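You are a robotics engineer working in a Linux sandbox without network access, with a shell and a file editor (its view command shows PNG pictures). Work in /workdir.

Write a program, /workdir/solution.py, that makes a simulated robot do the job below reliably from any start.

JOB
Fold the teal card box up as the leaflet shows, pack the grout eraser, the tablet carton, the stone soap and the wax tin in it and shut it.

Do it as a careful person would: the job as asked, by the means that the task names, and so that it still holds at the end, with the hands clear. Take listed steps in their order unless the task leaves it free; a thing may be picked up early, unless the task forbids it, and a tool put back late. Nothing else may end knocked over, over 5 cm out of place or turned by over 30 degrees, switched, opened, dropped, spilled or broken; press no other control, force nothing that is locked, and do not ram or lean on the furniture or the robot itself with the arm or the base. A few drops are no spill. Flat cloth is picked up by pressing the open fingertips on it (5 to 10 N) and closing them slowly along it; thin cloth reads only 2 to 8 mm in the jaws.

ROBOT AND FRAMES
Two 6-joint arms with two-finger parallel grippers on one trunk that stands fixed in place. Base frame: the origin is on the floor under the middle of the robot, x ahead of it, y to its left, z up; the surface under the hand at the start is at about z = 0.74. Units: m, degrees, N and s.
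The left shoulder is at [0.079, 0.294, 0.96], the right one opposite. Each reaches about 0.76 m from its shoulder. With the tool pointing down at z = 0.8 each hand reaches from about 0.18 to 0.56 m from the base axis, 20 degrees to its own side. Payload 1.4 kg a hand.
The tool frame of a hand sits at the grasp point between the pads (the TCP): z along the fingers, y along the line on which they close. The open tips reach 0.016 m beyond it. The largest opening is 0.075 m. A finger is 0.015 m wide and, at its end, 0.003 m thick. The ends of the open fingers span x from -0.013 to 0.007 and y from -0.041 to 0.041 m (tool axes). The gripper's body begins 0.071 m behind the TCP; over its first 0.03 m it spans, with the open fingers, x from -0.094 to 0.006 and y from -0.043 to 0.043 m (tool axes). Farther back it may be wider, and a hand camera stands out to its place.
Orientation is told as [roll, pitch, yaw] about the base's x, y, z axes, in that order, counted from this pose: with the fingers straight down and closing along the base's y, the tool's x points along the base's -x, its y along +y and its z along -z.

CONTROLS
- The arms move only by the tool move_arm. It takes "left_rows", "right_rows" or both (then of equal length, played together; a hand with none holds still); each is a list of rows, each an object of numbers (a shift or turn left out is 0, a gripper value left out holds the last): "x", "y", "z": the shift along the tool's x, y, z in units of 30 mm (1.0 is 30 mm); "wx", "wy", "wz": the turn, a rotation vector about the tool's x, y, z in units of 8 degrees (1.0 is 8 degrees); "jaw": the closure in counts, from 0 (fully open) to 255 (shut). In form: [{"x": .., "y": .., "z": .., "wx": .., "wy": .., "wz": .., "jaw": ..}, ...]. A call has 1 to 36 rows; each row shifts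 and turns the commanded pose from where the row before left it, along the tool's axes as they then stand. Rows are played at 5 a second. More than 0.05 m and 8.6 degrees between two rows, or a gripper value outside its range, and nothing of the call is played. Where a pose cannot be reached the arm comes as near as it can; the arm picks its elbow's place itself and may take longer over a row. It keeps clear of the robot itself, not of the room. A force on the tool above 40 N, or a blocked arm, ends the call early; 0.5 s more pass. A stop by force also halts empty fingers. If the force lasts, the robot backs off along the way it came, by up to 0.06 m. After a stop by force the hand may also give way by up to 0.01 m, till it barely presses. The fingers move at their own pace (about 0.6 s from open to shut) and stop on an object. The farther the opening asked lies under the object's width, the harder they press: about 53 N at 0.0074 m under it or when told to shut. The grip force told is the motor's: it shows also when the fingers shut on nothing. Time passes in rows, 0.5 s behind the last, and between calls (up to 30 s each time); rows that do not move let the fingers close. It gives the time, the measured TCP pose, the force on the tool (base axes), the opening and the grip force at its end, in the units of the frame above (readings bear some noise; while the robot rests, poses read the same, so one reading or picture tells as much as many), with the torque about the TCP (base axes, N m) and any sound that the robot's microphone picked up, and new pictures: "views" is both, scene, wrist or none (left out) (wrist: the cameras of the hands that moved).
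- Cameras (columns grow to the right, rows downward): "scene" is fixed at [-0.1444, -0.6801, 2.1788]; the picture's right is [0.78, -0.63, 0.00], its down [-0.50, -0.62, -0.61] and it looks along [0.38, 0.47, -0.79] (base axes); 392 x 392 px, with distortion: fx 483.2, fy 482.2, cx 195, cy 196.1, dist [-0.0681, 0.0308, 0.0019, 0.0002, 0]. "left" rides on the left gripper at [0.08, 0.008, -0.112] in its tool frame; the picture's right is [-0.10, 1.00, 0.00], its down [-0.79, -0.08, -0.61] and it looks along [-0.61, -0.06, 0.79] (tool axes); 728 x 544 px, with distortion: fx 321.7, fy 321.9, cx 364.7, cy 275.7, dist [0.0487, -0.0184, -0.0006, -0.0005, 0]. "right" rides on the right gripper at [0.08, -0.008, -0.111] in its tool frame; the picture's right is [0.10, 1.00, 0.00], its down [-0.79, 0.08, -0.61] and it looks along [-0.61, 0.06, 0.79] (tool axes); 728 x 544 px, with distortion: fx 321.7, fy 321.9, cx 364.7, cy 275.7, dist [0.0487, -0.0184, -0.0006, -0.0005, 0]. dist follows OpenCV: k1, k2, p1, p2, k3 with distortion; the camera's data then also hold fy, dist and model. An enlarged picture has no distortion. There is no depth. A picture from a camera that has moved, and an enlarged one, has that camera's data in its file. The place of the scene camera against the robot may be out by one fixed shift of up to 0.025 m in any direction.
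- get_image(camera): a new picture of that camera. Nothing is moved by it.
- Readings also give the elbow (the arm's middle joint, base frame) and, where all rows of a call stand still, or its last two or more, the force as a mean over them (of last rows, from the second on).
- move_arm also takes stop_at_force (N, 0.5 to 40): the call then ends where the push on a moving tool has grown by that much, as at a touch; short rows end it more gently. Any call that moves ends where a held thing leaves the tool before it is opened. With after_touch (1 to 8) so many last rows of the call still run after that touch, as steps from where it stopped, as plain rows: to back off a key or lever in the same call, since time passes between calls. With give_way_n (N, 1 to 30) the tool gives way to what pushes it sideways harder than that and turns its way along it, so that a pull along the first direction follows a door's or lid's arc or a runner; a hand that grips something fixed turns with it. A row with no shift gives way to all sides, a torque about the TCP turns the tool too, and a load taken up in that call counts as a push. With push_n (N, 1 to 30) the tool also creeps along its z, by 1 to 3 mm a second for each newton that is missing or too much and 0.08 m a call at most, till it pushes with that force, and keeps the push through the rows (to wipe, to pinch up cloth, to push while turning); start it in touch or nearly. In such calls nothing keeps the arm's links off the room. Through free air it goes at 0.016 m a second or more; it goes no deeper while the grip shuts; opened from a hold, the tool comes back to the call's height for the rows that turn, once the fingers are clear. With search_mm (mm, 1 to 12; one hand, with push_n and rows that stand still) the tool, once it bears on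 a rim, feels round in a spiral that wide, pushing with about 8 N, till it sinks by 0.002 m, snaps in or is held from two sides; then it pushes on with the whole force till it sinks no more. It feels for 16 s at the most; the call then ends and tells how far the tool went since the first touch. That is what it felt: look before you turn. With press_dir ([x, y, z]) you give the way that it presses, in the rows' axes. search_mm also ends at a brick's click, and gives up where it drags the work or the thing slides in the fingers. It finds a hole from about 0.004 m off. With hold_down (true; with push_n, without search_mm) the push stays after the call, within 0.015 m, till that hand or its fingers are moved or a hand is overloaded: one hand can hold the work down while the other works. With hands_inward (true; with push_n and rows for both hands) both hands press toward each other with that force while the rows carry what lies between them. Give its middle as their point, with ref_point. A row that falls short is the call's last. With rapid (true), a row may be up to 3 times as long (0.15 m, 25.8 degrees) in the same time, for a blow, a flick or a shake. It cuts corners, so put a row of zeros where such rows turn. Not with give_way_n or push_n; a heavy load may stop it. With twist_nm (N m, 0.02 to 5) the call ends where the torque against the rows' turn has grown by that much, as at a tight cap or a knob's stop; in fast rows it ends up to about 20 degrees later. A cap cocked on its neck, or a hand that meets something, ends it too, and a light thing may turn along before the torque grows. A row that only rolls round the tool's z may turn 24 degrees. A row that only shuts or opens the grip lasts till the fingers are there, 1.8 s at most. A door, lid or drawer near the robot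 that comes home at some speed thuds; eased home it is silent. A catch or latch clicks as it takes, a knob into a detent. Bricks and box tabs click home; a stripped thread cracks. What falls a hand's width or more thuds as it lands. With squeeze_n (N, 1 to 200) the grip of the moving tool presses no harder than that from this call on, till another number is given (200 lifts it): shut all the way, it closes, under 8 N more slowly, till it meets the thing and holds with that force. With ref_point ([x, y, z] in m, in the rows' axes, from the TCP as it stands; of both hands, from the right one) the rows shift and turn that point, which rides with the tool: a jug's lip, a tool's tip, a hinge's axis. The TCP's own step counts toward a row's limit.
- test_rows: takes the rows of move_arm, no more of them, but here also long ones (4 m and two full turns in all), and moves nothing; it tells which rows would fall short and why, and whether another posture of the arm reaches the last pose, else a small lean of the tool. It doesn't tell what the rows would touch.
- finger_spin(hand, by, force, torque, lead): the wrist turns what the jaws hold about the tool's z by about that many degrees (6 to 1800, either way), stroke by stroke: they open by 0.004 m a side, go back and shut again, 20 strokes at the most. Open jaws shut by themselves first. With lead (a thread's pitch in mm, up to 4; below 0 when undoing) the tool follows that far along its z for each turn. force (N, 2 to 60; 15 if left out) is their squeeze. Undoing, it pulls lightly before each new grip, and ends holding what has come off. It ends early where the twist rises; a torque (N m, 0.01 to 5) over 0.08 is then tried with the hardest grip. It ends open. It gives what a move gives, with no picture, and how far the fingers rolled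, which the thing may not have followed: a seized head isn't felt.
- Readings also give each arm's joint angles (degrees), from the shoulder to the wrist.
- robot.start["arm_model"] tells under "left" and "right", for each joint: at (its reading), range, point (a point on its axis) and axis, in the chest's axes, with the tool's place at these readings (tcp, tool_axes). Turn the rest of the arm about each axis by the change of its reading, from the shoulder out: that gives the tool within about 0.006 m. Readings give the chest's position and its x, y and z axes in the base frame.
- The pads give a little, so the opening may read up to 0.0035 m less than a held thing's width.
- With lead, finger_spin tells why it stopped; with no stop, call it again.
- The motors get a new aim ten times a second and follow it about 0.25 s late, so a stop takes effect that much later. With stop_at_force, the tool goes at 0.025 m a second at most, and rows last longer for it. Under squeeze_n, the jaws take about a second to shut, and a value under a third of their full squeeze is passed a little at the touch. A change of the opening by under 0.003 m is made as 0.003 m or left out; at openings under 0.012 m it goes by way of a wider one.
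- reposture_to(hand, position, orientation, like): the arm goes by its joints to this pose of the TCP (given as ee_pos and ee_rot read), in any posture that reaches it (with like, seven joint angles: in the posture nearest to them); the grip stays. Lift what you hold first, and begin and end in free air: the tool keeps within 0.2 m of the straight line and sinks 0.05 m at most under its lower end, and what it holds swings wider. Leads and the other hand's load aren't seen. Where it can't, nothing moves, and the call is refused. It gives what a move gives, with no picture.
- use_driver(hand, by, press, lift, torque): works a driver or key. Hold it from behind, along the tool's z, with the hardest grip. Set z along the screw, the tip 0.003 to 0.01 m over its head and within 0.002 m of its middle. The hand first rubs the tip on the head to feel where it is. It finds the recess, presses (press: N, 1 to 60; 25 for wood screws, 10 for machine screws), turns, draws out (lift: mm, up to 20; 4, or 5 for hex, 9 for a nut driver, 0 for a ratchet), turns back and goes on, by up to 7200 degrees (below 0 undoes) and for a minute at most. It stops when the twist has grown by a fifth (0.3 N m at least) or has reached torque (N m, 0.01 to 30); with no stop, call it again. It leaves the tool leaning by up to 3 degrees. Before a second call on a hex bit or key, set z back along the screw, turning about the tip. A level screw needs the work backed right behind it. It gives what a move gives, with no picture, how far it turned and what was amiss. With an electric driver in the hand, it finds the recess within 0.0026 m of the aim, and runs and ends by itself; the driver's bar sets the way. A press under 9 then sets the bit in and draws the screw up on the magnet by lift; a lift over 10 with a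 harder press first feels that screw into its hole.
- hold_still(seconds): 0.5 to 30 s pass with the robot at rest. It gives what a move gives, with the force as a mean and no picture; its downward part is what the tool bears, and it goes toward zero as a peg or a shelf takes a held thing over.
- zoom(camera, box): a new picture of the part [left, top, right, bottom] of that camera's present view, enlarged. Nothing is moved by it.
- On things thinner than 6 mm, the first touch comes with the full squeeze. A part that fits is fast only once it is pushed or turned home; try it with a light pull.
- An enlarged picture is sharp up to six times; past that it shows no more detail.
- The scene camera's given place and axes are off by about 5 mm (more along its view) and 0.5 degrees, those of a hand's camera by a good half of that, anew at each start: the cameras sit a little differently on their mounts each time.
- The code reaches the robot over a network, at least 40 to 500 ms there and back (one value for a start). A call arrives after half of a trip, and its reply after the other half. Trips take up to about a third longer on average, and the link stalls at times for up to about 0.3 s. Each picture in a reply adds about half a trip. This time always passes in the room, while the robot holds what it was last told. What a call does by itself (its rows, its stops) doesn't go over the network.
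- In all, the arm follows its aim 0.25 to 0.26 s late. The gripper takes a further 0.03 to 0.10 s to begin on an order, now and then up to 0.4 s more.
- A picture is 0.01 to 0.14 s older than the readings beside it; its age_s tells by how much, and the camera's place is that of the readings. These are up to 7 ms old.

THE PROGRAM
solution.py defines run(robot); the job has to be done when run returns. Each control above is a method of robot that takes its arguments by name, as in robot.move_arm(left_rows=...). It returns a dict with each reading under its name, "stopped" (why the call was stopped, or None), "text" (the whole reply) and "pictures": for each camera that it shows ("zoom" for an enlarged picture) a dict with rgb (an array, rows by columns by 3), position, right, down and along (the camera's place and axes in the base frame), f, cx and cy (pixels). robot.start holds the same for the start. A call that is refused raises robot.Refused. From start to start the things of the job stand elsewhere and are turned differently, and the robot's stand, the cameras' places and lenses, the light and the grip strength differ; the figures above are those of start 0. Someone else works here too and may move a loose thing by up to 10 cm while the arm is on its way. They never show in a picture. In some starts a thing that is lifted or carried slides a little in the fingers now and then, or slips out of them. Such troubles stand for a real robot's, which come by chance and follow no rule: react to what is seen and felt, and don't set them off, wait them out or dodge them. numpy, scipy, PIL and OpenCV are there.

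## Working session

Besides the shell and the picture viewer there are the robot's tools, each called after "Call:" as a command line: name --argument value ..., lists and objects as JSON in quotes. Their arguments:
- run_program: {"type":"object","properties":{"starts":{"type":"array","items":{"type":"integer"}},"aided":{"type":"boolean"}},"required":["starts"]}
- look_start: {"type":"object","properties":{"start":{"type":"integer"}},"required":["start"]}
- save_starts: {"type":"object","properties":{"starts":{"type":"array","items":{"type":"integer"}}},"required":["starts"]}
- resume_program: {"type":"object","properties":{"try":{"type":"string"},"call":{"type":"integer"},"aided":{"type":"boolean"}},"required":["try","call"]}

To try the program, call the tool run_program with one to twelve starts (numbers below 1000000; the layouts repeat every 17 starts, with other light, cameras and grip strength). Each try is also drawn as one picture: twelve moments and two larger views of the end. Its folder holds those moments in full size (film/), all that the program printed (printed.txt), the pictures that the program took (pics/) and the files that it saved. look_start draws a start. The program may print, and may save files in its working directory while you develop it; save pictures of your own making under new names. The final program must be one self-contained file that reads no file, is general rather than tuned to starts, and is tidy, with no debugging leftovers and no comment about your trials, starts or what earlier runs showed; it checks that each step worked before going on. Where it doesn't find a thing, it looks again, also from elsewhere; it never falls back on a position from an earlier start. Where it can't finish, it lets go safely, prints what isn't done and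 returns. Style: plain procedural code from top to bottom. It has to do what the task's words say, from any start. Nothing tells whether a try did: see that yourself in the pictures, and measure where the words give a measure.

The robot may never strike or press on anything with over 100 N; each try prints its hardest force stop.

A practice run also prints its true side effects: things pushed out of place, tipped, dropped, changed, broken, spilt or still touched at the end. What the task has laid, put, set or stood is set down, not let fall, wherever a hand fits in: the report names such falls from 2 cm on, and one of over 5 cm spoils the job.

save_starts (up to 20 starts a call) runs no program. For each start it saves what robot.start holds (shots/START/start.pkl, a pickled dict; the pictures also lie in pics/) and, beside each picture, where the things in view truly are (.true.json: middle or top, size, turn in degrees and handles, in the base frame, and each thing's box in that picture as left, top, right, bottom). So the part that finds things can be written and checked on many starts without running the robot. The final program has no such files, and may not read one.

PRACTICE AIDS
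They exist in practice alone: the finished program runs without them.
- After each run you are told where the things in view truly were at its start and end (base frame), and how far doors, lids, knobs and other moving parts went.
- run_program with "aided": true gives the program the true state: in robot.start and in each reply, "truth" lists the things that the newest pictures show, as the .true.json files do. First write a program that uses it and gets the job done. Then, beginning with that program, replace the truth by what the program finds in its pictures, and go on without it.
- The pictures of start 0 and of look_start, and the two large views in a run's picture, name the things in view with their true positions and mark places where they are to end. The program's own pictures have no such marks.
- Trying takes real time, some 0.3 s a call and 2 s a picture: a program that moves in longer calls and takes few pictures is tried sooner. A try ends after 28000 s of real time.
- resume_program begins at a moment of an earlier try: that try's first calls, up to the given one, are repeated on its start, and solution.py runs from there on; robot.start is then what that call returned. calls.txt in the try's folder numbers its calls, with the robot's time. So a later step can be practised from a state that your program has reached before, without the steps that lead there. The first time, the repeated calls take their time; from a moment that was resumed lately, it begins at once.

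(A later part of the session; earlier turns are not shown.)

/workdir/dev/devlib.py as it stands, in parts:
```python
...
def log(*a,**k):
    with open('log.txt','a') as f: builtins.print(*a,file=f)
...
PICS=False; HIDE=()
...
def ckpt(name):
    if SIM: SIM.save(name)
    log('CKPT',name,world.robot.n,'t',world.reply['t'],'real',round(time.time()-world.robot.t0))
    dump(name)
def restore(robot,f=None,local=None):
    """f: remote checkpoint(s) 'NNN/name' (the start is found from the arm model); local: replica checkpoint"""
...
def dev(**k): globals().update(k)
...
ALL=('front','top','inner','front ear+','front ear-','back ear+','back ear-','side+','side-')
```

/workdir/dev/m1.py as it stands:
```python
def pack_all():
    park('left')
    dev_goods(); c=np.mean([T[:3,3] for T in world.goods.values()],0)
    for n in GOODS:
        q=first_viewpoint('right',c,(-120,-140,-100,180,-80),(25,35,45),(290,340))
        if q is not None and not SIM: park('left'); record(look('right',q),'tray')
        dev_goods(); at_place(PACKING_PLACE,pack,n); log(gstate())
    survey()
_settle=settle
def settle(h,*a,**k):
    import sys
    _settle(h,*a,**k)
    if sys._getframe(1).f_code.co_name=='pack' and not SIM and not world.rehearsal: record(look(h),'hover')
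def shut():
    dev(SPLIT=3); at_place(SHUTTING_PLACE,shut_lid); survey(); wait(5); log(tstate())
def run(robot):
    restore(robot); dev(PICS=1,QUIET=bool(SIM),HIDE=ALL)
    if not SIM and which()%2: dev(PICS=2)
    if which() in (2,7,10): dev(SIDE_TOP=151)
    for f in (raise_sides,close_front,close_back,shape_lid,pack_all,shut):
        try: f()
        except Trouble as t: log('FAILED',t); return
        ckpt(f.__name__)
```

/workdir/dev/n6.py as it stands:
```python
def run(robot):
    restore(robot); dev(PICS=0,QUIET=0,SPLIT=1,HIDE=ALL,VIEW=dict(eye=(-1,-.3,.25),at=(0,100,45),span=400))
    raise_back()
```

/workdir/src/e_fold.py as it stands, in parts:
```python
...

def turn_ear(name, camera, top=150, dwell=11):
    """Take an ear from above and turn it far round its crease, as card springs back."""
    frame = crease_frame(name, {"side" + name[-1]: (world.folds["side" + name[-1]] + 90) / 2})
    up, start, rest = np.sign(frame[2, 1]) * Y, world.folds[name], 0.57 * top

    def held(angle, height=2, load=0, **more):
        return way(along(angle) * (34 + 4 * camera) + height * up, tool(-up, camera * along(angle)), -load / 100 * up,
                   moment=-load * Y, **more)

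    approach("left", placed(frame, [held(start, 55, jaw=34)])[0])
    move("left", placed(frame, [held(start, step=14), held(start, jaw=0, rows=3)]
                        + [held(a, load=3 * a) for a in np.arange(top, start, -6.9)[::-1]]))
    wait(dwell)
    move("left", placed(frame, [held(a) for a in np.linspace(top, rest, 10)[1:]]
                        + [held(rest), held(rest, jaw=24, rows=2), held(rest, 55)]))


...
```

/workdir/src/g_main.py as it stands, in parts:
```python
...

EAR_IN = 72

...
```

View /workdir/dev/o.png

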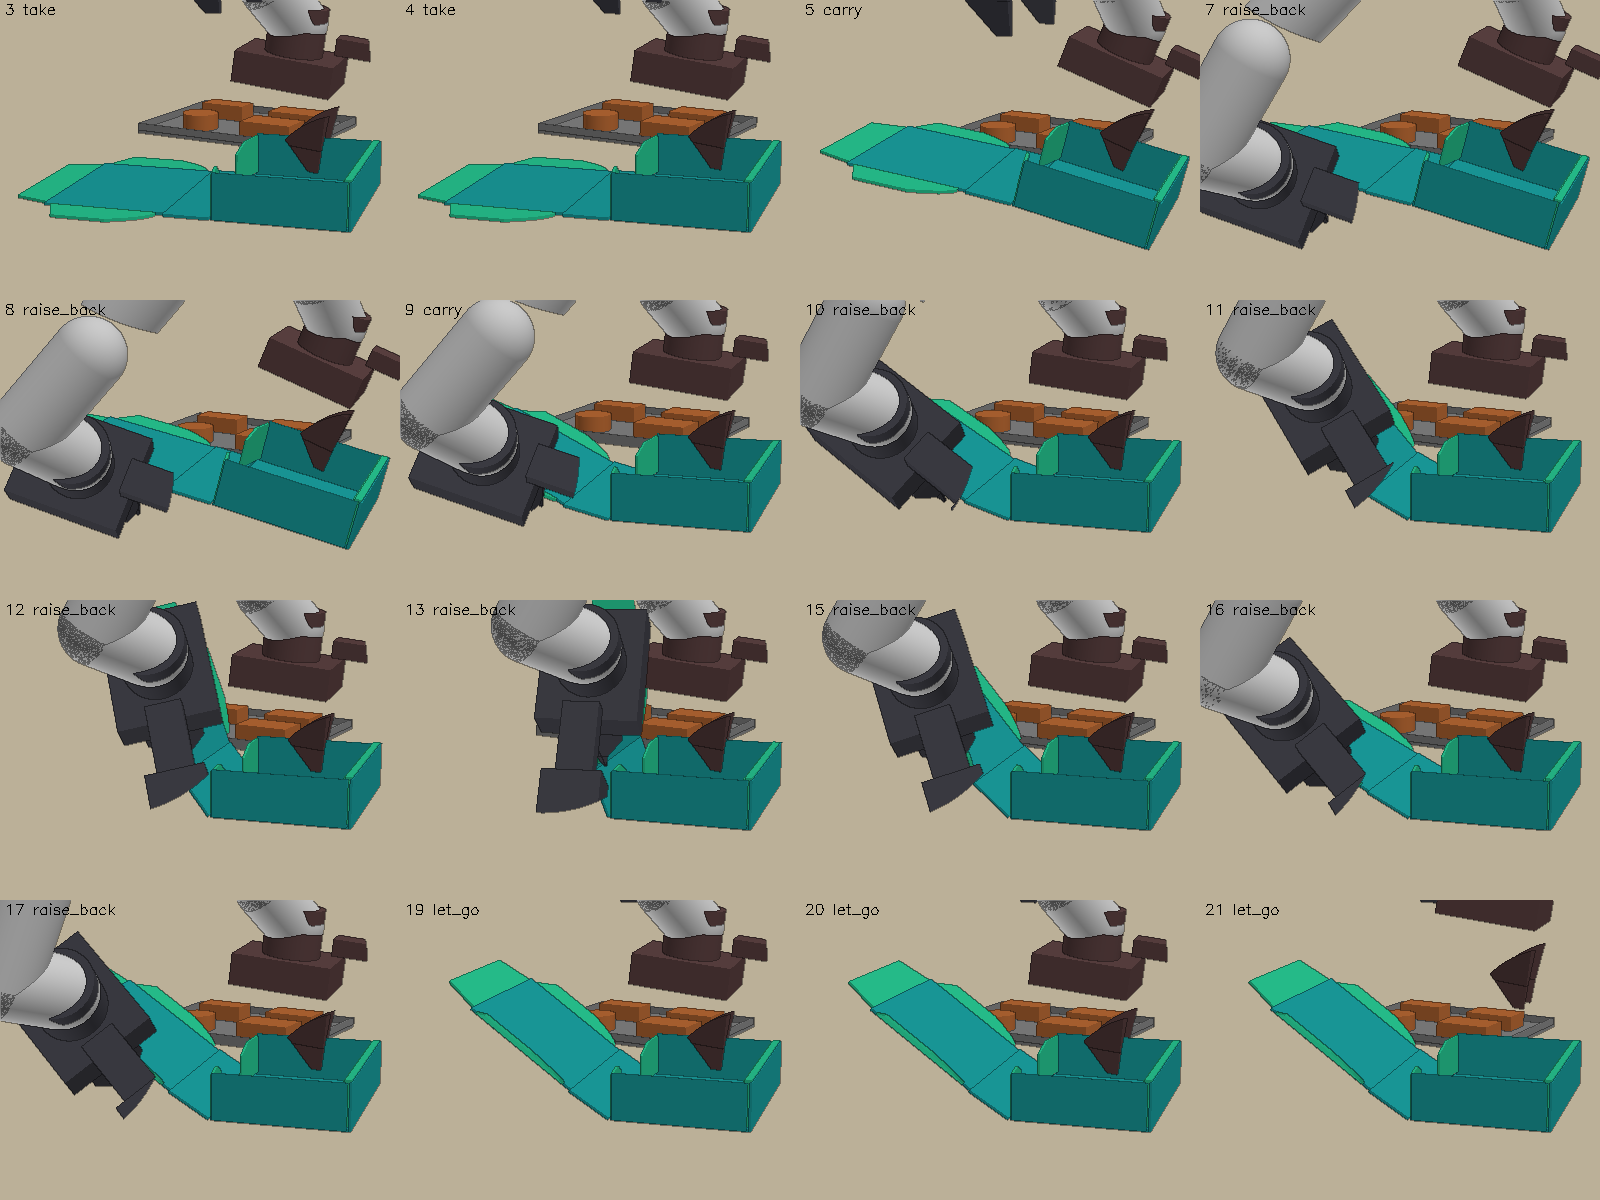

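```bash
cd /workdir; sed -i 's/def turn_ear(name, camera, top=150, dwell=11)/def turn_ear(name, camera, top=153, dwell=17)/; s/def held(angle, height=2, load=0/def held(angle, height=3, load=0/; s/world.folds\[name\], 0.57 \* top/world.folds[name], 0.585 * top/' src/e_fold.py; sed -i 's/^EAR_IN = 72/EAR_IN = 82/' src/g_main.py; W=230 dev/rep.sh dev/n6.py 1 351 151 -82 side+=90 side-=90 fe+=90 fe-=90 front=90 top=90 inner=90 be+=87 be-=88 | sed 's/r\[[-0-9 ]*\] //; s/ be[-+]:[0-9][0-9] / /g; s/ r.f.\/side+:[0-9]*//g' | sed -n '5,16p'
cat > dev/n7.py <<'EOF'
def run(robot):
    restore(robot); dev(PICS=1,QUIET=1,HIDE=ALL)
    for f in (close_back,shape_lid,pack_all,shut):
        try: f()
        except Trouble as t: log('FAILED',t); return
        ckpt(f.__name__)
EOF
sed '/^def run/,$d' dev/m1.py > dev/mlib.py; cat dev/mlib.py dev/n7.py > /tmp/x.py; W=170 dev/rep.sh /tmp/x.py 1 365 140 -9 side+=90 side-=90 fe+=90 fe-=90 front=90 top=90 inner=90 be+=88 be-=88
```

```text
8 raise_back l [-86 135 21] e[-2 2 -1] F[0 3 -4] | box 4,-2,-1 z16 t14  | l.f-/wing-:4
9 carry r [86 0 15] e[5 -3 -2] F[2 -3 17] w3 g53 | box 5,-0,-1 z1 t1 back:17 wing-:10 lid:8 | l.f-/wing-:6
10 raise_back l [-84 132 28] e[-12 -1 -3] F[-5 -1 -4] | box 5,0,-2 z1 t1 back:23 wing-:17 lid:10 | l.f-/wing-:6
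11 raise_back l [-84 114 52] e[-13 -3 -5] F[-5 4 -4] | box 5,-0,-1 z2 t1 back:39 wing-:30 lid:13 | l.f-/wing-:7 back/be+:2
12 raise_back l [-84 90 65] e[-9 -8 -5] F[-4 5 -3] | box 6,-1,-1 z1 t1 back:56 wing-:49 lid:14 | l.f-/wing-:6 back/be+:1
13 raise_back l [-84 69 69] e[-9 -11 -9] F[-3 6 -4] | box 7,-4,1 z1 t1 back:71 wing-:53 lid:16 | l.f-/wing-:5 r.body/lid:1
15 raise_back l [-84 104 60] e[-11 1 -8] F[-4 -3 2] | box 7,-3,0 z1 t1 back:45 wing-:46 lid:4 | l.f-/wing-:5 r.body/lid:1
16 raise_back l [-86 128 38] e[-9 -2 -7] F[-3 -3 2] | box 7,-3,0 z1 t1 back:30 wing-:36 lid:-3 | l.f-/wing-:4
17 raise_back l [-132 122 43] e[-3 -1 -1] F[-1 -3 3] | box 7,-3,-0 back:34 wing-:29 | l.f-/wing-:3 back/be+:1
19 let_go r [86 0 15] e[7 -4 -3] F[2 -2 2] w3 g53 | box 7,-3,0 back:36 wing-:29 |
20 let_go r [86 0 15] e[5 -2 -3] F[2 -2 2] w36 g0 | box 7,-3,0 back:35 wing-:29 |
21 let_go r [86 -9 80] e[-1 1 3] F[1 0 -2] w36 g0 | box 7,-3,0 back:35 wing-:29 | 
  SURVEY [352. 150.] -82 box 0,2,0  t 13.9 n 6
   NEAR {} 30
  SURVEY [351. 142.] -82 box 8,-2,0 back:36 wing-:29 t 43.1 n 19
CKPT close_back 19 t 43.1 real 4
  SURVEY [305. 301.] -90 box -1,-0,0 back:36 wing-:29 t 54.0 n 24
  SURVEY [300. 299.] -89 box 2,-5,0 back:36 wing-:91 t 92.2 n 29
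  SURVEY [314. 300.] -90 box -1,14,-0 back:36 wing-:91 wing+:91 t 130.6 n 34
  SURVEY [344. 140.] -12 box -1,0,-0 back:36 wing-:91 wing+:91 t 142.5 n 39
  SURVEY [346. 131.] -13 box 4,-9,-1 back:36 wing-:91 flap:92 wing+:91 t 180.1 n 44
CKPT shape_lid 44 t 180.1 real 18
eraser[ 285. -248.    4.]-172t0 carton[-36.  24.   3.]-0t0 soap[ 186. -263.    4.]-172t0 tin[ 275. -178.    4.]98t0
  SURVEY [313. 117.] 0 box -2,2,-0 back:36 wing-:91 flap:92 wing+:91 t 212.9 n 62
eraser[ 257. -291.    4.]175t0 carton[-37.  24.   3.]0t0 soap[37. 27.  3.]-180t0 tin[ 263. -220.    4.]85t0
  SURVEY [313. 116.] -10 box -2,0,0 back:36 wing-:91 flap:92 wing+:91 t 244.0 n 79
eraser[-37. -26.   3.]-0t0 carton[-37.  24.   3.]0t0 soap[34. 27.  3.]178t0 tin[ 295. -172.    4.]95t0
eraser[-37. -27.   3.]-0t0 carton[-37.  23.   3.]-0t0 soap[35. 31.  3.]176t0 tin[ 37. -23.   3.]120t0
  SURVEY [313. 114.] -10 box -0,-2,-0 back:36 wing-:91 flap:92 wing+:91 t 290.1 n 106
CKPT pack_all 106 t 290.1 real 29
  SURVEY [333. 136.] 3 box -2,1,0 back:36 wing-:91 flap:92 wing+:91 t 299.6 n 111
  SURVEY [335. 132.] 3 box 2,-3,0 back:55 wing-:91 lid:59 flap:92 wing+:91 t 351.3 n 129
box -0,-0,0 back:53 wing-:91 lid:58 flap:92 wing+:91
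CKPT shut 130 t 356.3 real 41
 sim 356 s real 41 s
```

```bash
cd /workdir; ls; ls src dev | head -100; wc -l src/*.py dev/devlib.py dev/m1.py
```

```text
__pycache__
dev
pics
runs
shots
solution.py
src
start0
dev:
cal1.py
cal2.py
cal3.py
cal4.py
devlib.py
dry.py
e1.py
e10.py
e11.py
e12.py
e13.py
e2.py
e3.py
e4.py
e5.py
e6.py
e7.py
e8.py
e9.py
f1.py
f2.py
f3.py
f4.py
f5.py
f6.py
f7.py
f8.py
feas.py
fit0.py
fits.pkl
g1.py
g2.py
g3.py
geo.py
gs.py
h1.py
i1.py
i2.py
i3.py
i4.py
idk.py
j1.py
k1.py
k2.py
k3.py
k4.py
k5.py
kin.py
last.sh
lay.py
lay2.py
laydata.py
layouts.png
lib0.py
logs.sh
m.py
m0.py
m1.py
mk.sh
mlib.py
mont.py
n1.py
n2.py
n3.py
n4.py
n5.py
n6.py
n7.py
o.png
o2.png
ortho.npy
ortho.py
probe1.py
reach.py
rect.py
rep.sh
rs.py
scenes.png
sim.py
why.py

src:
a_core.py
b_box.py
c_vision.py
d_moves.py
e_fold.py
f_pack.py
g_main.py
  315 src/a_core.py
   97 src/b_box.py
   95 src/c_vision.py
  183 src/d_moves.py
  280 src/e_fold.py
   57 src/f_pack.py
   79 src/g_main.py
  120 dev/devlib.py
   23 dev/m1.py
 1249 total
```

```bash
cd /workdir; cat src/a_core.py src/b_box.py
```

```text
from contextlib import suppress
from itertools import product
from types import SimpleNamespace

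import cv2
import numpy as np
from scipy.ndimage import map_coordinates
from scipy.optimize import least_squares
from scipy.spatial.transform import Rotation

# Lengths are in mm, forces in N and angles in degrees; only joint angles are in radians.
HANDS = ("left", "right")
OTHER = {"left": "right", "right": "left"}
SIDE = {"left": 1, "right": -1}
X, Y, Z = np.eye(3)
TABLE = 740.0
TIP = np.array([-1.5, 0.0, 16.0])
STIFFNESS = np.array([75, 75, 80, 15, 11, 10]) * 1000.0
FRICTION_LAG = np.radians([0.15, 0.8, 0.7, 0.4, 0.4, 0.4])
FLEX = np.array([0, 0.9, 0.5, 7.5, 0, 0]) * 1e-6
BACKLASH = np.radians([0, 0, 0, 0.15, 0.25, 0.25])
USUAL_ERRORS = np.r_[np.zeros(13), -0.7, np.zeros(3)]
ERROR_SPREAD = np.r_[0.5, 0.4, 0.5, 2, 1.5, 2.5, [0.22] * 3, [2.7] * 3, 0.3, 0.25, 10, 5, 2]

world = SimpleNamespace()


class Trouble(Exception):
    """A step that could not be brought off."""


# ---------------------------------------------------------------- geometry

def vec(*v):
    return np.array(v, float)


def unit(v):
    return np.asarray(v, float) / np.linalg.norm(v)


def turn(rotation_vector):
    return cv2.Rodrigues(np.radians(np.asarray(rotation_vector, float)))[0]


def turn_of(R):
    return np.degrees(Rotation.from_matrix(R).as_rotvec())


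def pose(R=np.eye(3), p=(0, 0, 0)):
    T = np.eye(4)
    T[:3, :3], T[:3, 3] = R, p
    return T


def apply(T, points):
    return np.asarray(points, float) @ T[:3, :3].T + T[:3, 3]


def inverse(T):
    return pose(T[:3, :3].T, -T[:3, :3].T @ T[:3, 3])


def about(point, rotation_vector):
    R = turn(rotation_vector)
    return pose(R, point - R @ point)


def nudge(six):
    return pose(turn(six[:3]), six[3:])


def tool(z, x):
    """Tool axes with the fingers along z and the camera's side toward x."""
    z = unit(z)
    x = unit(np.asarray(x, float) - z * np.dot(z, x))
    return np.stack([x, np.cross(z, x), z], 1)


def leaning(toward, angle, x):
    """Tool axes that lean from straight down toward a direction, with the camera's side toward x."""
    return tool(-Z * np.cos(np.radians(angle)) - unit(toward) * np.sin(np.radians(angle)), x)


def on_table(x, y, yaw):
    return pose(turn(yaw * Z), (x, y, TABLE))


def yaw_of(T):
    return np.degrees(np.arctan2(T[1, 0], T[0, 0]))


def heading(angle):
    return vec(np.cos(np.radians(angle)), np.sin(np.radians(angle)), 0)


# ---------------------------------------------------------------- arms

def make_arm(start, hand):
    model, used = start["arm_model"][hand], [0, 1, 3, 4, 5, 6]
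    chest = pose(np.array(start["chest axes"]).T, np.array(start["chest position"]) * 1000)
    axes = np.array(model["axis"])[used] @ chest[:3, :3].T
    home = pose(Rotation.from_matrix(np.array(model["tool_axes"]).T).as_matrix(), np.array(model["tcp"]) * 1000)
    told = SimpleNamespace(zero=np.radians(model["at"])[used], limits=np.radians(model["range"])[used],
                           points=apply(chest, np.array(model["point"])[used] * 1000),
                           axes=axes / np.linalg.norm(axes, axis=1)[:, None], home=chest @ home)
    return SimpleNamespace(**vars(told), told=told, jaw=0.0)


def set_errors(arm, errors):
    """Make the arm's true chain from the told one: joint offsets, the camera's seat, the base's tilt and shift."""
    told = arm.told
    base = pose(p=errors[14:]) @ about(told.points[0], (*errors[12:14], 0))
    arm.zero, arm.camera = told.zero - np.radians(errors[:6]), arm.seat @ nudge(errors[6:12])
    arm.points, arm.axes, arm.home = apply(base, told.points), told.axes @ base[:3, :3].T, base @ told.home


def chain(arm, q):
    """The tool's pose, and a point on each joint's axis with its direction."""
    R, t, points, axes = np.eye(3), np.zeros(3), np.empty((6, 3)), np.empty((6, 3))
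    for i in range(6):
        points[i], axes[i] = R @ arm.points[i] + t, R @ arm.axes[i]
        R = R @ cv2.Rodrigues(arm.axes[i] * (q[i] - arm.zero[i]))[0]
        t = points[i] - R @ arm.points[i]
    return pose(R, t) @ arm.home, points, axes


def cross(a, b):
    return a[..., [1, 2, 0]] * b[..., [2, 0, 1]] - a[..., [2, 0, 1]] * b[..., [1, 2, 0]]


def solve_joints(arm, goal, q, rounds=40, margin=0.0):
    """Joint angles that bring the tool nearest to goal, and the miss that is left."""
    for _ in range(rounds):
        T, points, axes = chain(arm, q)
        miss = np.r_[goal[:3, 3] - T[:3, 3], 200 * cv2.Rodrigues(goal[:3, :3] @ T[:3, :3].T)[0].ravel()]
        if abs(miss).max() < 0.02:
            break
        J = np.hstack([cross(axes, T[:3, 3] - points), 200 * axes]).T
        step = np.linalg.solve(J.T @ J + 10 * np.eye(6), J.T @ miss)
        q = np.clip(q + step * min(1, 0.4 / abs(step).max()), arm.limits[:, 0] + margin, arm.limits[:, 1] - margin)
    return q, np.linalg.norm(miss)


def sag(arm, q):
    """How far the links hang beyond the motors' readings under their own weight."""
    T, points, axes = chain(arm, q)
    torque = np.zeros(6)
    for mass, centre, last in ((0.9, points[1:3].mean(0), 1), (1.2, points[2:4].mean(0), 2),
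                               (0.4, points[4], 3), (0.7, apply(T, (-40, 0, -130)), 5)):
        torque[:last + 1] += (cross(axes, centre - points) @ (-9.81 * mass * Z))[:last + 1]
    return FLEX * torque + BACKLASH * np.tanh(torque / 100)


def read_pose(hand):
    R = Rotation.from_euler("xyz", world.reply[hand + "_ee_rot"], degrees=True).as_matrix() @ np.diag([-1, 1, -1])
    return pose(R, np.array(world.reply[hand + "_ee_pos"]) * 1000)


def read_joints(hand):
    rough = np.radians(world.reply[hand + "_joint angles"])[[0, 1, 3, 4, 5, 6]]
    return solve_joints(world.arms[hand].told, read_pose(hand), rough, 3)[0]


def true_joints(hand):
    arm, q = world.arms[hand], read_joints(hand)
    return q + sag(arm, q)


def tool_pose(hand):
    return chain(world.arms[hand], true_joints(hand))[0]


def rebase(hand):
    """Take up planning from where the arm now rests."""
    arm = world.arms[hand]
    arm.command, arm.q, arm.trim = read_pose(hand), true_joints(hand), np.zeros(6)
    arm.push, arm.lag = np.zeros(6), np.zeros(6)


def begin(robot):
    world.robot, world.reply, world.rehearsal = robot, robot.start, 0
    world.folds, world.obstacles = dict.fromkeys(PANELS, 0.0), np.zeros((0, 3))
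    world.arms = {hand: make_arm(robot.start, hand) for hand in HANDS}
    for hand, arm in world.arms.items():
        arm.seat = inverse(read_pose(hand)) @ camera_pose(robot.start["pictures"][hand])
        set_errors(arm, USUAL_ERRORS)
        rebase(hand)


# ---------------------------------------------------------------- motion

def way(p, R, force=(0, 0, 0), at=TIP, jaw=None, step=20, rows=1, moment=(0, 0, 0)):
    """A waypoint in the box's frame: the tool's point `at` goes to p and pushes there with `force`."""
    return SimpleNamespace(p=np.asarray(p, float), R=R, force=np.asarray(force, float), at=np.asarray(at, float),
                           jaw=jaw, step=step, rows=rows, moment=np.asarray(moment, float))


def placed(frame, ways):
    """Waypoints given in another frame."""
    R = frame[:3, :3]
    return [way(apply(frame, w.p), R @ w.R, R @ w.force, w.at, w.jaw, w.step, w.rows, R @ w.moment) for w in ways]


def trace(hand, ways, box):
    """Joint angles, joint loads and jaw orders, row by row, for straight runs through the waypoints."""
    arm = world.arms[hand]
    q, push, samples = arm.q, arm.push, []
    for w in ways:
        T, before = chain(arm, q)[0], push
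        p0, p1, spin = apply(T, w.at), apply(box, w.p), turn_of(box[:3, :3] @ w.R @ T[:3, :3].T)
        n = int(np.ceil(max(w.rows, np.linalg.norm(p1 - p0) / w.step, np.linalg.norm(spin) / 7)))
        for s in np.arange(1, n + 1) / n:
            R, p = turn(spin * s) @ T[:3, :3], p0 + (p1 - p0) * s
            q, miss = solve_joints(arm, pose(R, p - R @ w.at), q, 12)
            if miss > 8 or world.rehearsal and not easy(hand, q):
                raise Trouble(f"the {hand} hand can't reach")
            _, points, axes = chain(arm, q)
            push = before * (1 - s) + s * (cross(axes, p - points) @ box[:3, :3] @ w.force + axes @ box[:3, :3] @ w.moment)
            samples.append((q, push, w.jaw))
    return samples


def commands(hand, samples, reach, swing):
    """Rows that lead the soft joints through the samples, ahead by their friction and load."""
    arm, rows = world.arms[hand], []
    for q, push, jaw in samples:
        arm.lag = np.clip(arm.lag + (q - arm.q) / np.radians(0.15), -1, 1)
        arm.trim = arm.trim * np.exp(-abs(q - arm.q) / np.radians(4))
        arm.q, arm.push = q, push
        aim = q - sag(arm, q) + push / STIFFNESS + arm.lag * FRICTION_LAG + arm.trim
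        goal = chain(arm.told, np.clip(aim, *arm.limits.T))[0]
        change = inverse(arm.command) @ goal
        shift, spin = change[:3, 3], turn_of(change[:3, :3])
        n = int(np.ceil(max(1, np.linalg.norm(shift) / reach, np.linalg.norm(spin) / swing)))
        group = []
        for i in range(n):
            values = np.r_[turn(-spin * i / n) @ shift / n / 30, spin / n / 8]
            group.append(dict(zip(("x", "y", "z", "wx", "wy", "wz"), map(float, values))))
        if jaw is not None:
            arm.jaw = group[0]["jaw"] = float(np.clip(255 * (1 - jaw / 75), 0, 255))
        rows.append(group)
        arm.command = goal
    return rows


def play(samples, **options):
    """Play the hands' samples together; returns why they were stopped, if they were."""
    if world.rehearsal:
        for hand, run in samples.items():
            world.arms[hand].q, world.arms[hand].push, _ = run[-1]
        return None
    limits = (140, 24) if options.get("rapid") else (48, 8.3)
    groups = {hand: commands(hand, s, *limits) for hand, s in samples.items()}
    rows = {hand: [] for hand in groups}
    for i in range(max(map(len, groups.values()))):
        for hand in groups:
            rows[hand] += groups[hand][i] if i < len(groups[hand]) else []
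        longest = max(map(len, rows.values()))
        for hand in groups:
            rows[hand] += [{"x": 0.0}] * (longest - len(rows[hand]))
    for i in range(0, longest, 36):
        world.reply = world.robot.move_arm(**{hand + "_rows": r[i:i + 36] for hand, r in rows.items()}, **options)
        if "out of reach" in world.reply["text"]:
            world.reply["stopped"] = "out of reach"
        if world.reply["stopped"]:
            for hand in HANDS:
                rebase(hand)
            break
    return world.reply["stopped"]


def move(hand, ways, **options):
    stopped = play({hand: trace(hand, ways, world.box)}, **options)
    if stopped:
        raise Trouble(stopped)


def wait(seconds):
    if not world.rehearsal:
        world.reply = world.robot.hold_still(seconds=seconds)


def settle(hand, within=1.2, at=TIP):
    """Work off what friction has left of the last move; only in free air."""
    arm = world.arms[hand]
    for _ in range(0 if world.rehearsal else 4):
        q = true_joints(hand)
        if np.linalg.norm(apply(chain(arm, q)[0], at) - apply(chain(arm, arm.q)[0], at)) < within:
            return
        short = arm.q - q
        matters = abs(short) > np.radians([0.05, 0.08, 0.08, 0.15, 0.15, 0.3])
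        onward = matters & (short * arm.lag > 0)
        arm.trim = np.where(onward, arm.trim + 0.6 * short, np.where(matters, 0, arm.trim))
        arm.lag = np.where(matters & ~onward, np.sign(short), arm.lag)
        play({hand: [(arm.q, arm.push, None)] * 2})


def joint_run(start, goal, pace=14):
    """A straight run in joint space, row by row."""
    n = int(np.ceil(max(1, (np.degrees(abs(goal - start)) * (1.6, 1.6, 1.3, 1, 1, 0.7)).max() / pace)))
    return np.linspace(start, goal, n + 1)[1:]


def in_box(hand, at=TIP):
    """Where a point of the tool is, and the tool's axes, in the box's frame."""
    T = inverse(world.box) @ tool_pose(hand)
    return apply(T, at), T[:3, :3]


def finger(sign, opening=75.0):
    """The inner edge of one fingertip, in the tool's frame."""
    return TIP + sign * opening / 2 * Y


# ---------------------------------------------------------------- the box

CARD = 2.8


def mirrored(half):
    return half + [(-x, y) for x, y in half[::-1]]


def make_panels():
    """Each panel of the flat blank: its parent, a point on its crease, the crease's direction and its outline."""
    panels = {
        "floor": (None, None, None, mirrored([(86.5, -66.5), (86.5, 66.5)])),
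        "front": ("floor", (0, -66.5), -X, mirrored([(88.3, -111.8), (88.3, -66.5)])),
        "top": ("front", (0, -111.8), -X, mirrored([(83.7, -118.4), (84, -111.8)])),
        "inner": ("top", (0, -118.4), -X, mirrored([(29.3, -161.6), (32.5, -164.6), (62.7, -164.6), (66, -161.6),
                                                    (80.7, -161.6), (83.7, -118.4)])),
        "back": ("floor", (0, 66.5), X, mirrored([(86.5, 66.5), (86.5, 112)])),
        "lid": ("back", (0, 112), X, mirrored([(82.7, 112), (82.7, 234.5)])),
        "flap": ("lid", (0, 234.5), X, mirrored([(77, 234.5), (65.2, 270.8)])),
    }
    for s, mark in ((1, "+"), (-1, "-")):
        for name, parent, point, axis, outline in (
                ("side", "floor", (86.5, 0), -s * Y, [(86.5, -63.3), (131.4, -63.3), (131.4, 63.3), (86.5, 63.3)]),
                ("front ear", "side" + mark, (110, -63.3), -X,
                 [(90, -121.8), (119.5, -121.8), (129.6, -101.3), (129.6, -63.3), (90, -63.3)]),
                ("back ear", "side" + mark, (110, 63.3), X,
                 [(90, 63.3), (129.5, 63.3), (129.5, 95.2), (119.5, 115.3), (90, 115.3)]),
                ("wing", "lid", (82.2, 185), -s * Y, [(82.7, 118), (89.5, 119.8), (97, 125), (103.7, 132.2), (111.5, 144),
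                                                    (118.7, 158.4), (118.7, 213), (82.7, 227.8)])):
            panels[name + mark] = (parent, (s * point[0], point[1]), axis, [(s * x, y) for x, y in outline][::s])
    return {name: SimpleNamespace(parent=parent, point=point and vec(*point, CARD / 2), axis=axis,
                                  outline=np.array(outline, float),
                                  length=parent and (np.subtract(outline, point) @ cross(Z, axis)[:2]).max())
            for name, (parent, point, axis, outline) in panels.items()}


PANELS = make_panels()
SLOTS = [np.array([(s * 29.3, -62.4), (s * 29.3, -57.5), (s * 66.1, -57.5), (s * 66.1, -62.4)][::s]) for s in (1, -1)]


def panel_poses(folds):
    poses = {"floor": np.eye(4)}
    for name, panel in PANELS.items():
        if panel.parent:
            poses[name] = poses[panel.parent] @ about(panel.point, panel.axis * folds.get(name, 0))
    return poses


def crease_frame(name, folds=None):
    """The middle of a crease, with x across it as if its panel lay flat and z toward the inside of the box."""
    panel = PANELS[name]
    axes = np.stack([cross(Z, panel.axis), -panel.axis, Z], 1)
    return panel_poses(world.folds if folds is None else folds)[panel.parent] @ pose(axes, panel.point)


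def along(angle):
    """The direction of a panel folded by this angle, in its crease's frame."""
    return vec(np.cos(np.radians(angle)), 0, np.sin(np.radians(angle)))


def box_points(folds):
    """Points round the edges of all panels, in the box's frame."""
    poses = panel_poses(folds)
    rims = {name: rim(panel.outline, 20)[0] for name, panel in PANELS.items()}
    return np.vstack([apply(poses[name], np.c_[points, np.full(len(points), CARD)]) for name, points in rims.items()])


def within(outline, points):
    """Which of the points lie within the outline."""
    a, b = outline[:, None], np.roll(outline, -1, 0)[:, None]
    x, y = points[..., 0].ravel(), points[..., 1].ravel()
    straddles = (a[..., 1] > y) != (b[..., 1] > y)
    beyond = x < a[..., 0] + (y - a[..., 1]) * (b[..., 0] - a[..., 0]) / (b[..., 1] - a[..., 1] + 1e-9)
    return ((straddles & beyond).sum(0) % 2 == 1).reshape(points.shape[:-1])


def rim(outline, spacing):
    """Points along an anticlockwise outline, with the outward direction at each."""
    points, outward = [], []
    for a, b in zip(outline, np.roll(outline, -1, 0)):
        length = np.linalg.norm(b - a)
        along = (b - a) / length
        for s in np.arange(2.5, length - 2, spacing):
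            points.append(a + along * s)
            outward.append((along[1], -along[0]))
    return np.array(points), np.array(outward)


def blank_rim():
    parts = [rim(outline, 3) for outline in [panel.outline for panel in PANELS.values()] + SLOTS]
    points, outward = map(np.vstack, zip(*parts))
    free = ~np.any([within(panel.outline, points + 4.5 * outward) for panel in PANELS.values()], 0)
    free[-len(parts[-1][0]) * 2:] = True
    return np.c_[points[free], np.full(free.sum(), CARD)], np.c_[outward[free], np.zeros(free.sum())]
```

```bash
cd /workdir; cat src/d_moves.py
```

```text
# ---------------------------------------------------------------- getting about

HULL = np.array([(x, y, z) for z, xs, ys in ((16, (0,), (-40, 0, 40)), (-20, (-38, 4), (-45, 0, 45)),
                                             (-60, (-95, -45, 6), (-55, 0, 55)), (-105, (55, 105), (-24, 24)),
                                             (-150, (-75, -15), (-30, 30))) for x in xs for y in ys], float)
SOLID = HULL * np.where(HULL[:, 2:] > -30, (1, 0.2, 1), 1)


def joints_for(hand, w, box=None, q=None, margin=1):
    """Joint angles for a waypoint, or None if it is out of reach."""
    arm, box = world.arms[hand], world.box if box is None else box
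    R = box[:3, :3] @ w.R
    q, miss = solve_joints(arm, pose(R, apply(box, w.p) - R @ w.at), arm.zero if q is None else q, 30, np.radians(margin))
    return q if miss < 1 else None


def easy(hand, q, margin=None):
    """Whether a posture keeps a margin from the joints' ends, the robot's body and the things not being worked on."""
    arm, margin = world.arms[hand], margin or world.rehearsal
    low, high = np.degrees(arm.limits.T)
    low[2] = 18
    if (np.degrees(q) < low + margin).any() or (np.degrees(q) > high - margin).any():
        return False
    T = chain(arm, q)[0]
    centre, motor, camera = apply(T, [(0, 0, 0), (-44, 0, -125), (85, 0, -115)])[:, ::2] - (2 * margin, 0)
    if centre[0] < 232 or motor[0] < 212 or camera[0] < (195 if camera[1] < 930 else 150):
        return False
    gaps = apply(T, SOLID)[:, None] - world.obstacles
    return not ((np.hypot(gaps[..., 0], gaps[..., 1]) < 22) & (gaps[..., 2] < 8)).any()


def rehearse(step, *arguments, margin=2, box=None):
    """Whether a step can be done in easy postures; it is tried on the model alone."""
    kept = world.arms, world.box, world.obstacles, world.rehearsal
    world.arms = {hand: SimpleNamespace(**vars(arm)) for hand, arm in world.arms.items()}
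    world.box, world.rehearsal = world.box if box is None else box, max(margin, world.rehearsal)
    try:
        step(*arguments)
        return True
    except Trouble:
        return False
    finally:
        world.arms, world.box, world.obstacles, world.rehearsal = kept


def choose(step, options):
    """Do a step with the first of the options that is within reach."""
    for option in options:
        if rehearse(step, *option):
            return step(*option)
    raise Trouble("out of reach")


def headroom(hand, qs):
    """How far the hand stays above the table and all that is on it, at each of these joint angles."""
    hull = np.array([apply(chain(world.arms[hand], q)[0], HULL) for q in qs])
    things = np.vstack([apply(world.box, box_points(world.folds)), world.obstacles])
    near = np.linalg.norm(hull[:, :, None, :2] - things[:, :2], axis=-1) < 30
    return (hull[..., 2] - np.where(near, things[:, 2], TABLE).max(-1)).min(-1)


def raised(hand, q, by):
    arm = world.arms[hand]
    return solve_joints(arm, pose(p=by * Z) @ chain(arm, q)[0], q, margin=0.03)[0]


def route(hand, goal):
    """Samples of a run to these joint angles that passes over everything."""
    start, best = world.arms[hand].q, None
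    for height in (0, 40, 80, 140, 200):
        stops = [start, raised(hand, start, height), raised(hand, goal, height), goal] if height else [start, goal]
        room = headroom(hand, np.vstack([np.linspace(a, b, 10) for a, b in zip(stops, stops[1:])]))
        crossing = room[10:20] if height else room
        if best is None or crossing.min() > best[0]:
            best = crossing.min(), stops
        if best[0] > 15:
            break
    return best[1]


def travel(goals, jaw=None, **options):
    """Bring hands through free air to the given joint angles."""
    samples = {}
    for hand, goal in goals.items():
        stops = [world.arms[hand].q, goal] if world.rehearsal else route(hand, goal)
        samples[hand] = [(q, np.zeros(6), jaw) for a, b in zip(stops, stops[1:]) for q in joint_run(a, b)]
        samples[hand].append(samples[hand][-1])
    stopped = play(samples, rapid=True, **options)
    if stopped:
        raise Trouble(stopped)


def approach(hand, w):
    goal = joints_for(hand, w)
    if goal is None:
        raise Trouble(f"the {hand} hand can't reach")
    travel({hand: goal}, w.jaw)


def parking(hand):
    arm = world.arms[hand]
    return solve_joints(arm, pose(tool(-Z, -X), (300, SIDE[hand] * 430, 980)), arm.zero)[0]


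def park(*hands):
    goals = {hand: parking(hand) for hand in hands if abs(world.arms[hand].q - parking(hand)).max() > 0.1}
    if goals and not world.rehearsal:
        travel(goals)


def aimed(hand, at=TIP):
    """Where a point of the tool was last sent, and the tool's axes, in the box's frame."""
    arm = world.arms[hand]
    T = inverse(world.box) @ chain(arm, arm.q)[0]
    return apply(T, at), T[:3, :3]


def shoulderward(hand, frame=np.eye(4)):
    """The level direction to the hand's shoulder from a frame's origin, in that frame."""
    T = world.box @ frame
    return T[:3, :3].T @ unit((world.arms[hand].points[0] - T[:3, 3]) * (1, 1, 0))


def hold_down(hand, spot, R, press=16):
    """Pin the box to the table with the shut fingertips."""
    park(OTHER[hand])
    approach(hand, way((*spot[:2], 90), R, jaw=0))
    move(hand, [way(spot + 7 * Z, R), way(spot, R, -press * Z, rows=3)])


def insist(hand, w, within=4, limit=24):
    """Push ever harder along a waypoint's force till the tool gets there; gives the force that it took."""
    direction, force = unit(w.force), np.linalg.norm(w.force)
    for _ in range(4):
        move(hand, [way(w.p, w.R, force * direction, w.at, w.jaw, rows=2)])
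        short = (w.p - in_box(hand, w.at)[0]) @ direction
        if world.rehearsal or short < within or force >= limit:
            break
        force = min(force + 0.55 * short, limit)
    return force


def lift_off(hand, height=90):
    p, R = aimed(hand)
    move(hand, [way(p, R, rows=2), way((*p[:2], height), R, step=35)])


def viewpoint(hand, target, azimuth, slant, distance, rise=18):
    """Joint angles from which the hand's camera sees the target above its fingers, or None."""
    arm = world.arms[hand]
    sight = arm.camera[:3, :3] @ vec(0, -np.sin(np.radians(rise)), np.cos(np.radians(rise)))
    R = leaning(heading(azimuth), slant, heading(azimuth)) @ tool(sight, X).T
    q = joints_for(hand, way(target - distance * R @ sight, R, at=arm.camera[:3, 3]), np.eye(4))
    return q if q is not None and easy(hand, q, 5) and headroom(hand, [q])[0] > 35 else None


def first_viewpoint(hand, target, azimuths, slants=(40, 32, 48, 22, 55), distances=(310, 370, 430)):
    for distance, slant, azimuth in product(distances, slants, azimuths):
        q = viewpoint(hand, target, azimuth, slant, distance)
        if q is not None:
            return q
    return None


def spread_viewpoints(hand, target, count=7):
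    """Viewpoints all round the target, in arm postures that differ as much as may be, in an order to visit them."""
    views = product(range(0, 360, 20), (4, 24, 40, 54), (230, 320))
    found = np.array([q for view in views if (q := viewpoint(hand, target, *view, rise=12)) is not None])
    chosen = []
    while len(chosen) < min(count, len(found)):
        gaps = np.linalg.norm((found[:, None] - (chosen or [found.mean(0)])) * (1.5, 1.5, 1.5, 1, 1, 0.5), axis=2)
        chosen.append(found[gaps.min(1).argmax()])
    order = [world.arms[hand].q]
    while chosen:
        order.append(chosen.pop(np.argmin([abs(q - order[-1]).max() for q in chosen])))
    return order[1:]


def look(hand, q=None):
    if q is not None:
        travel({hand: q})
    world.reply = world.reply | world.robot.get_image(camera=hand)
    return take_shot(hand)
```

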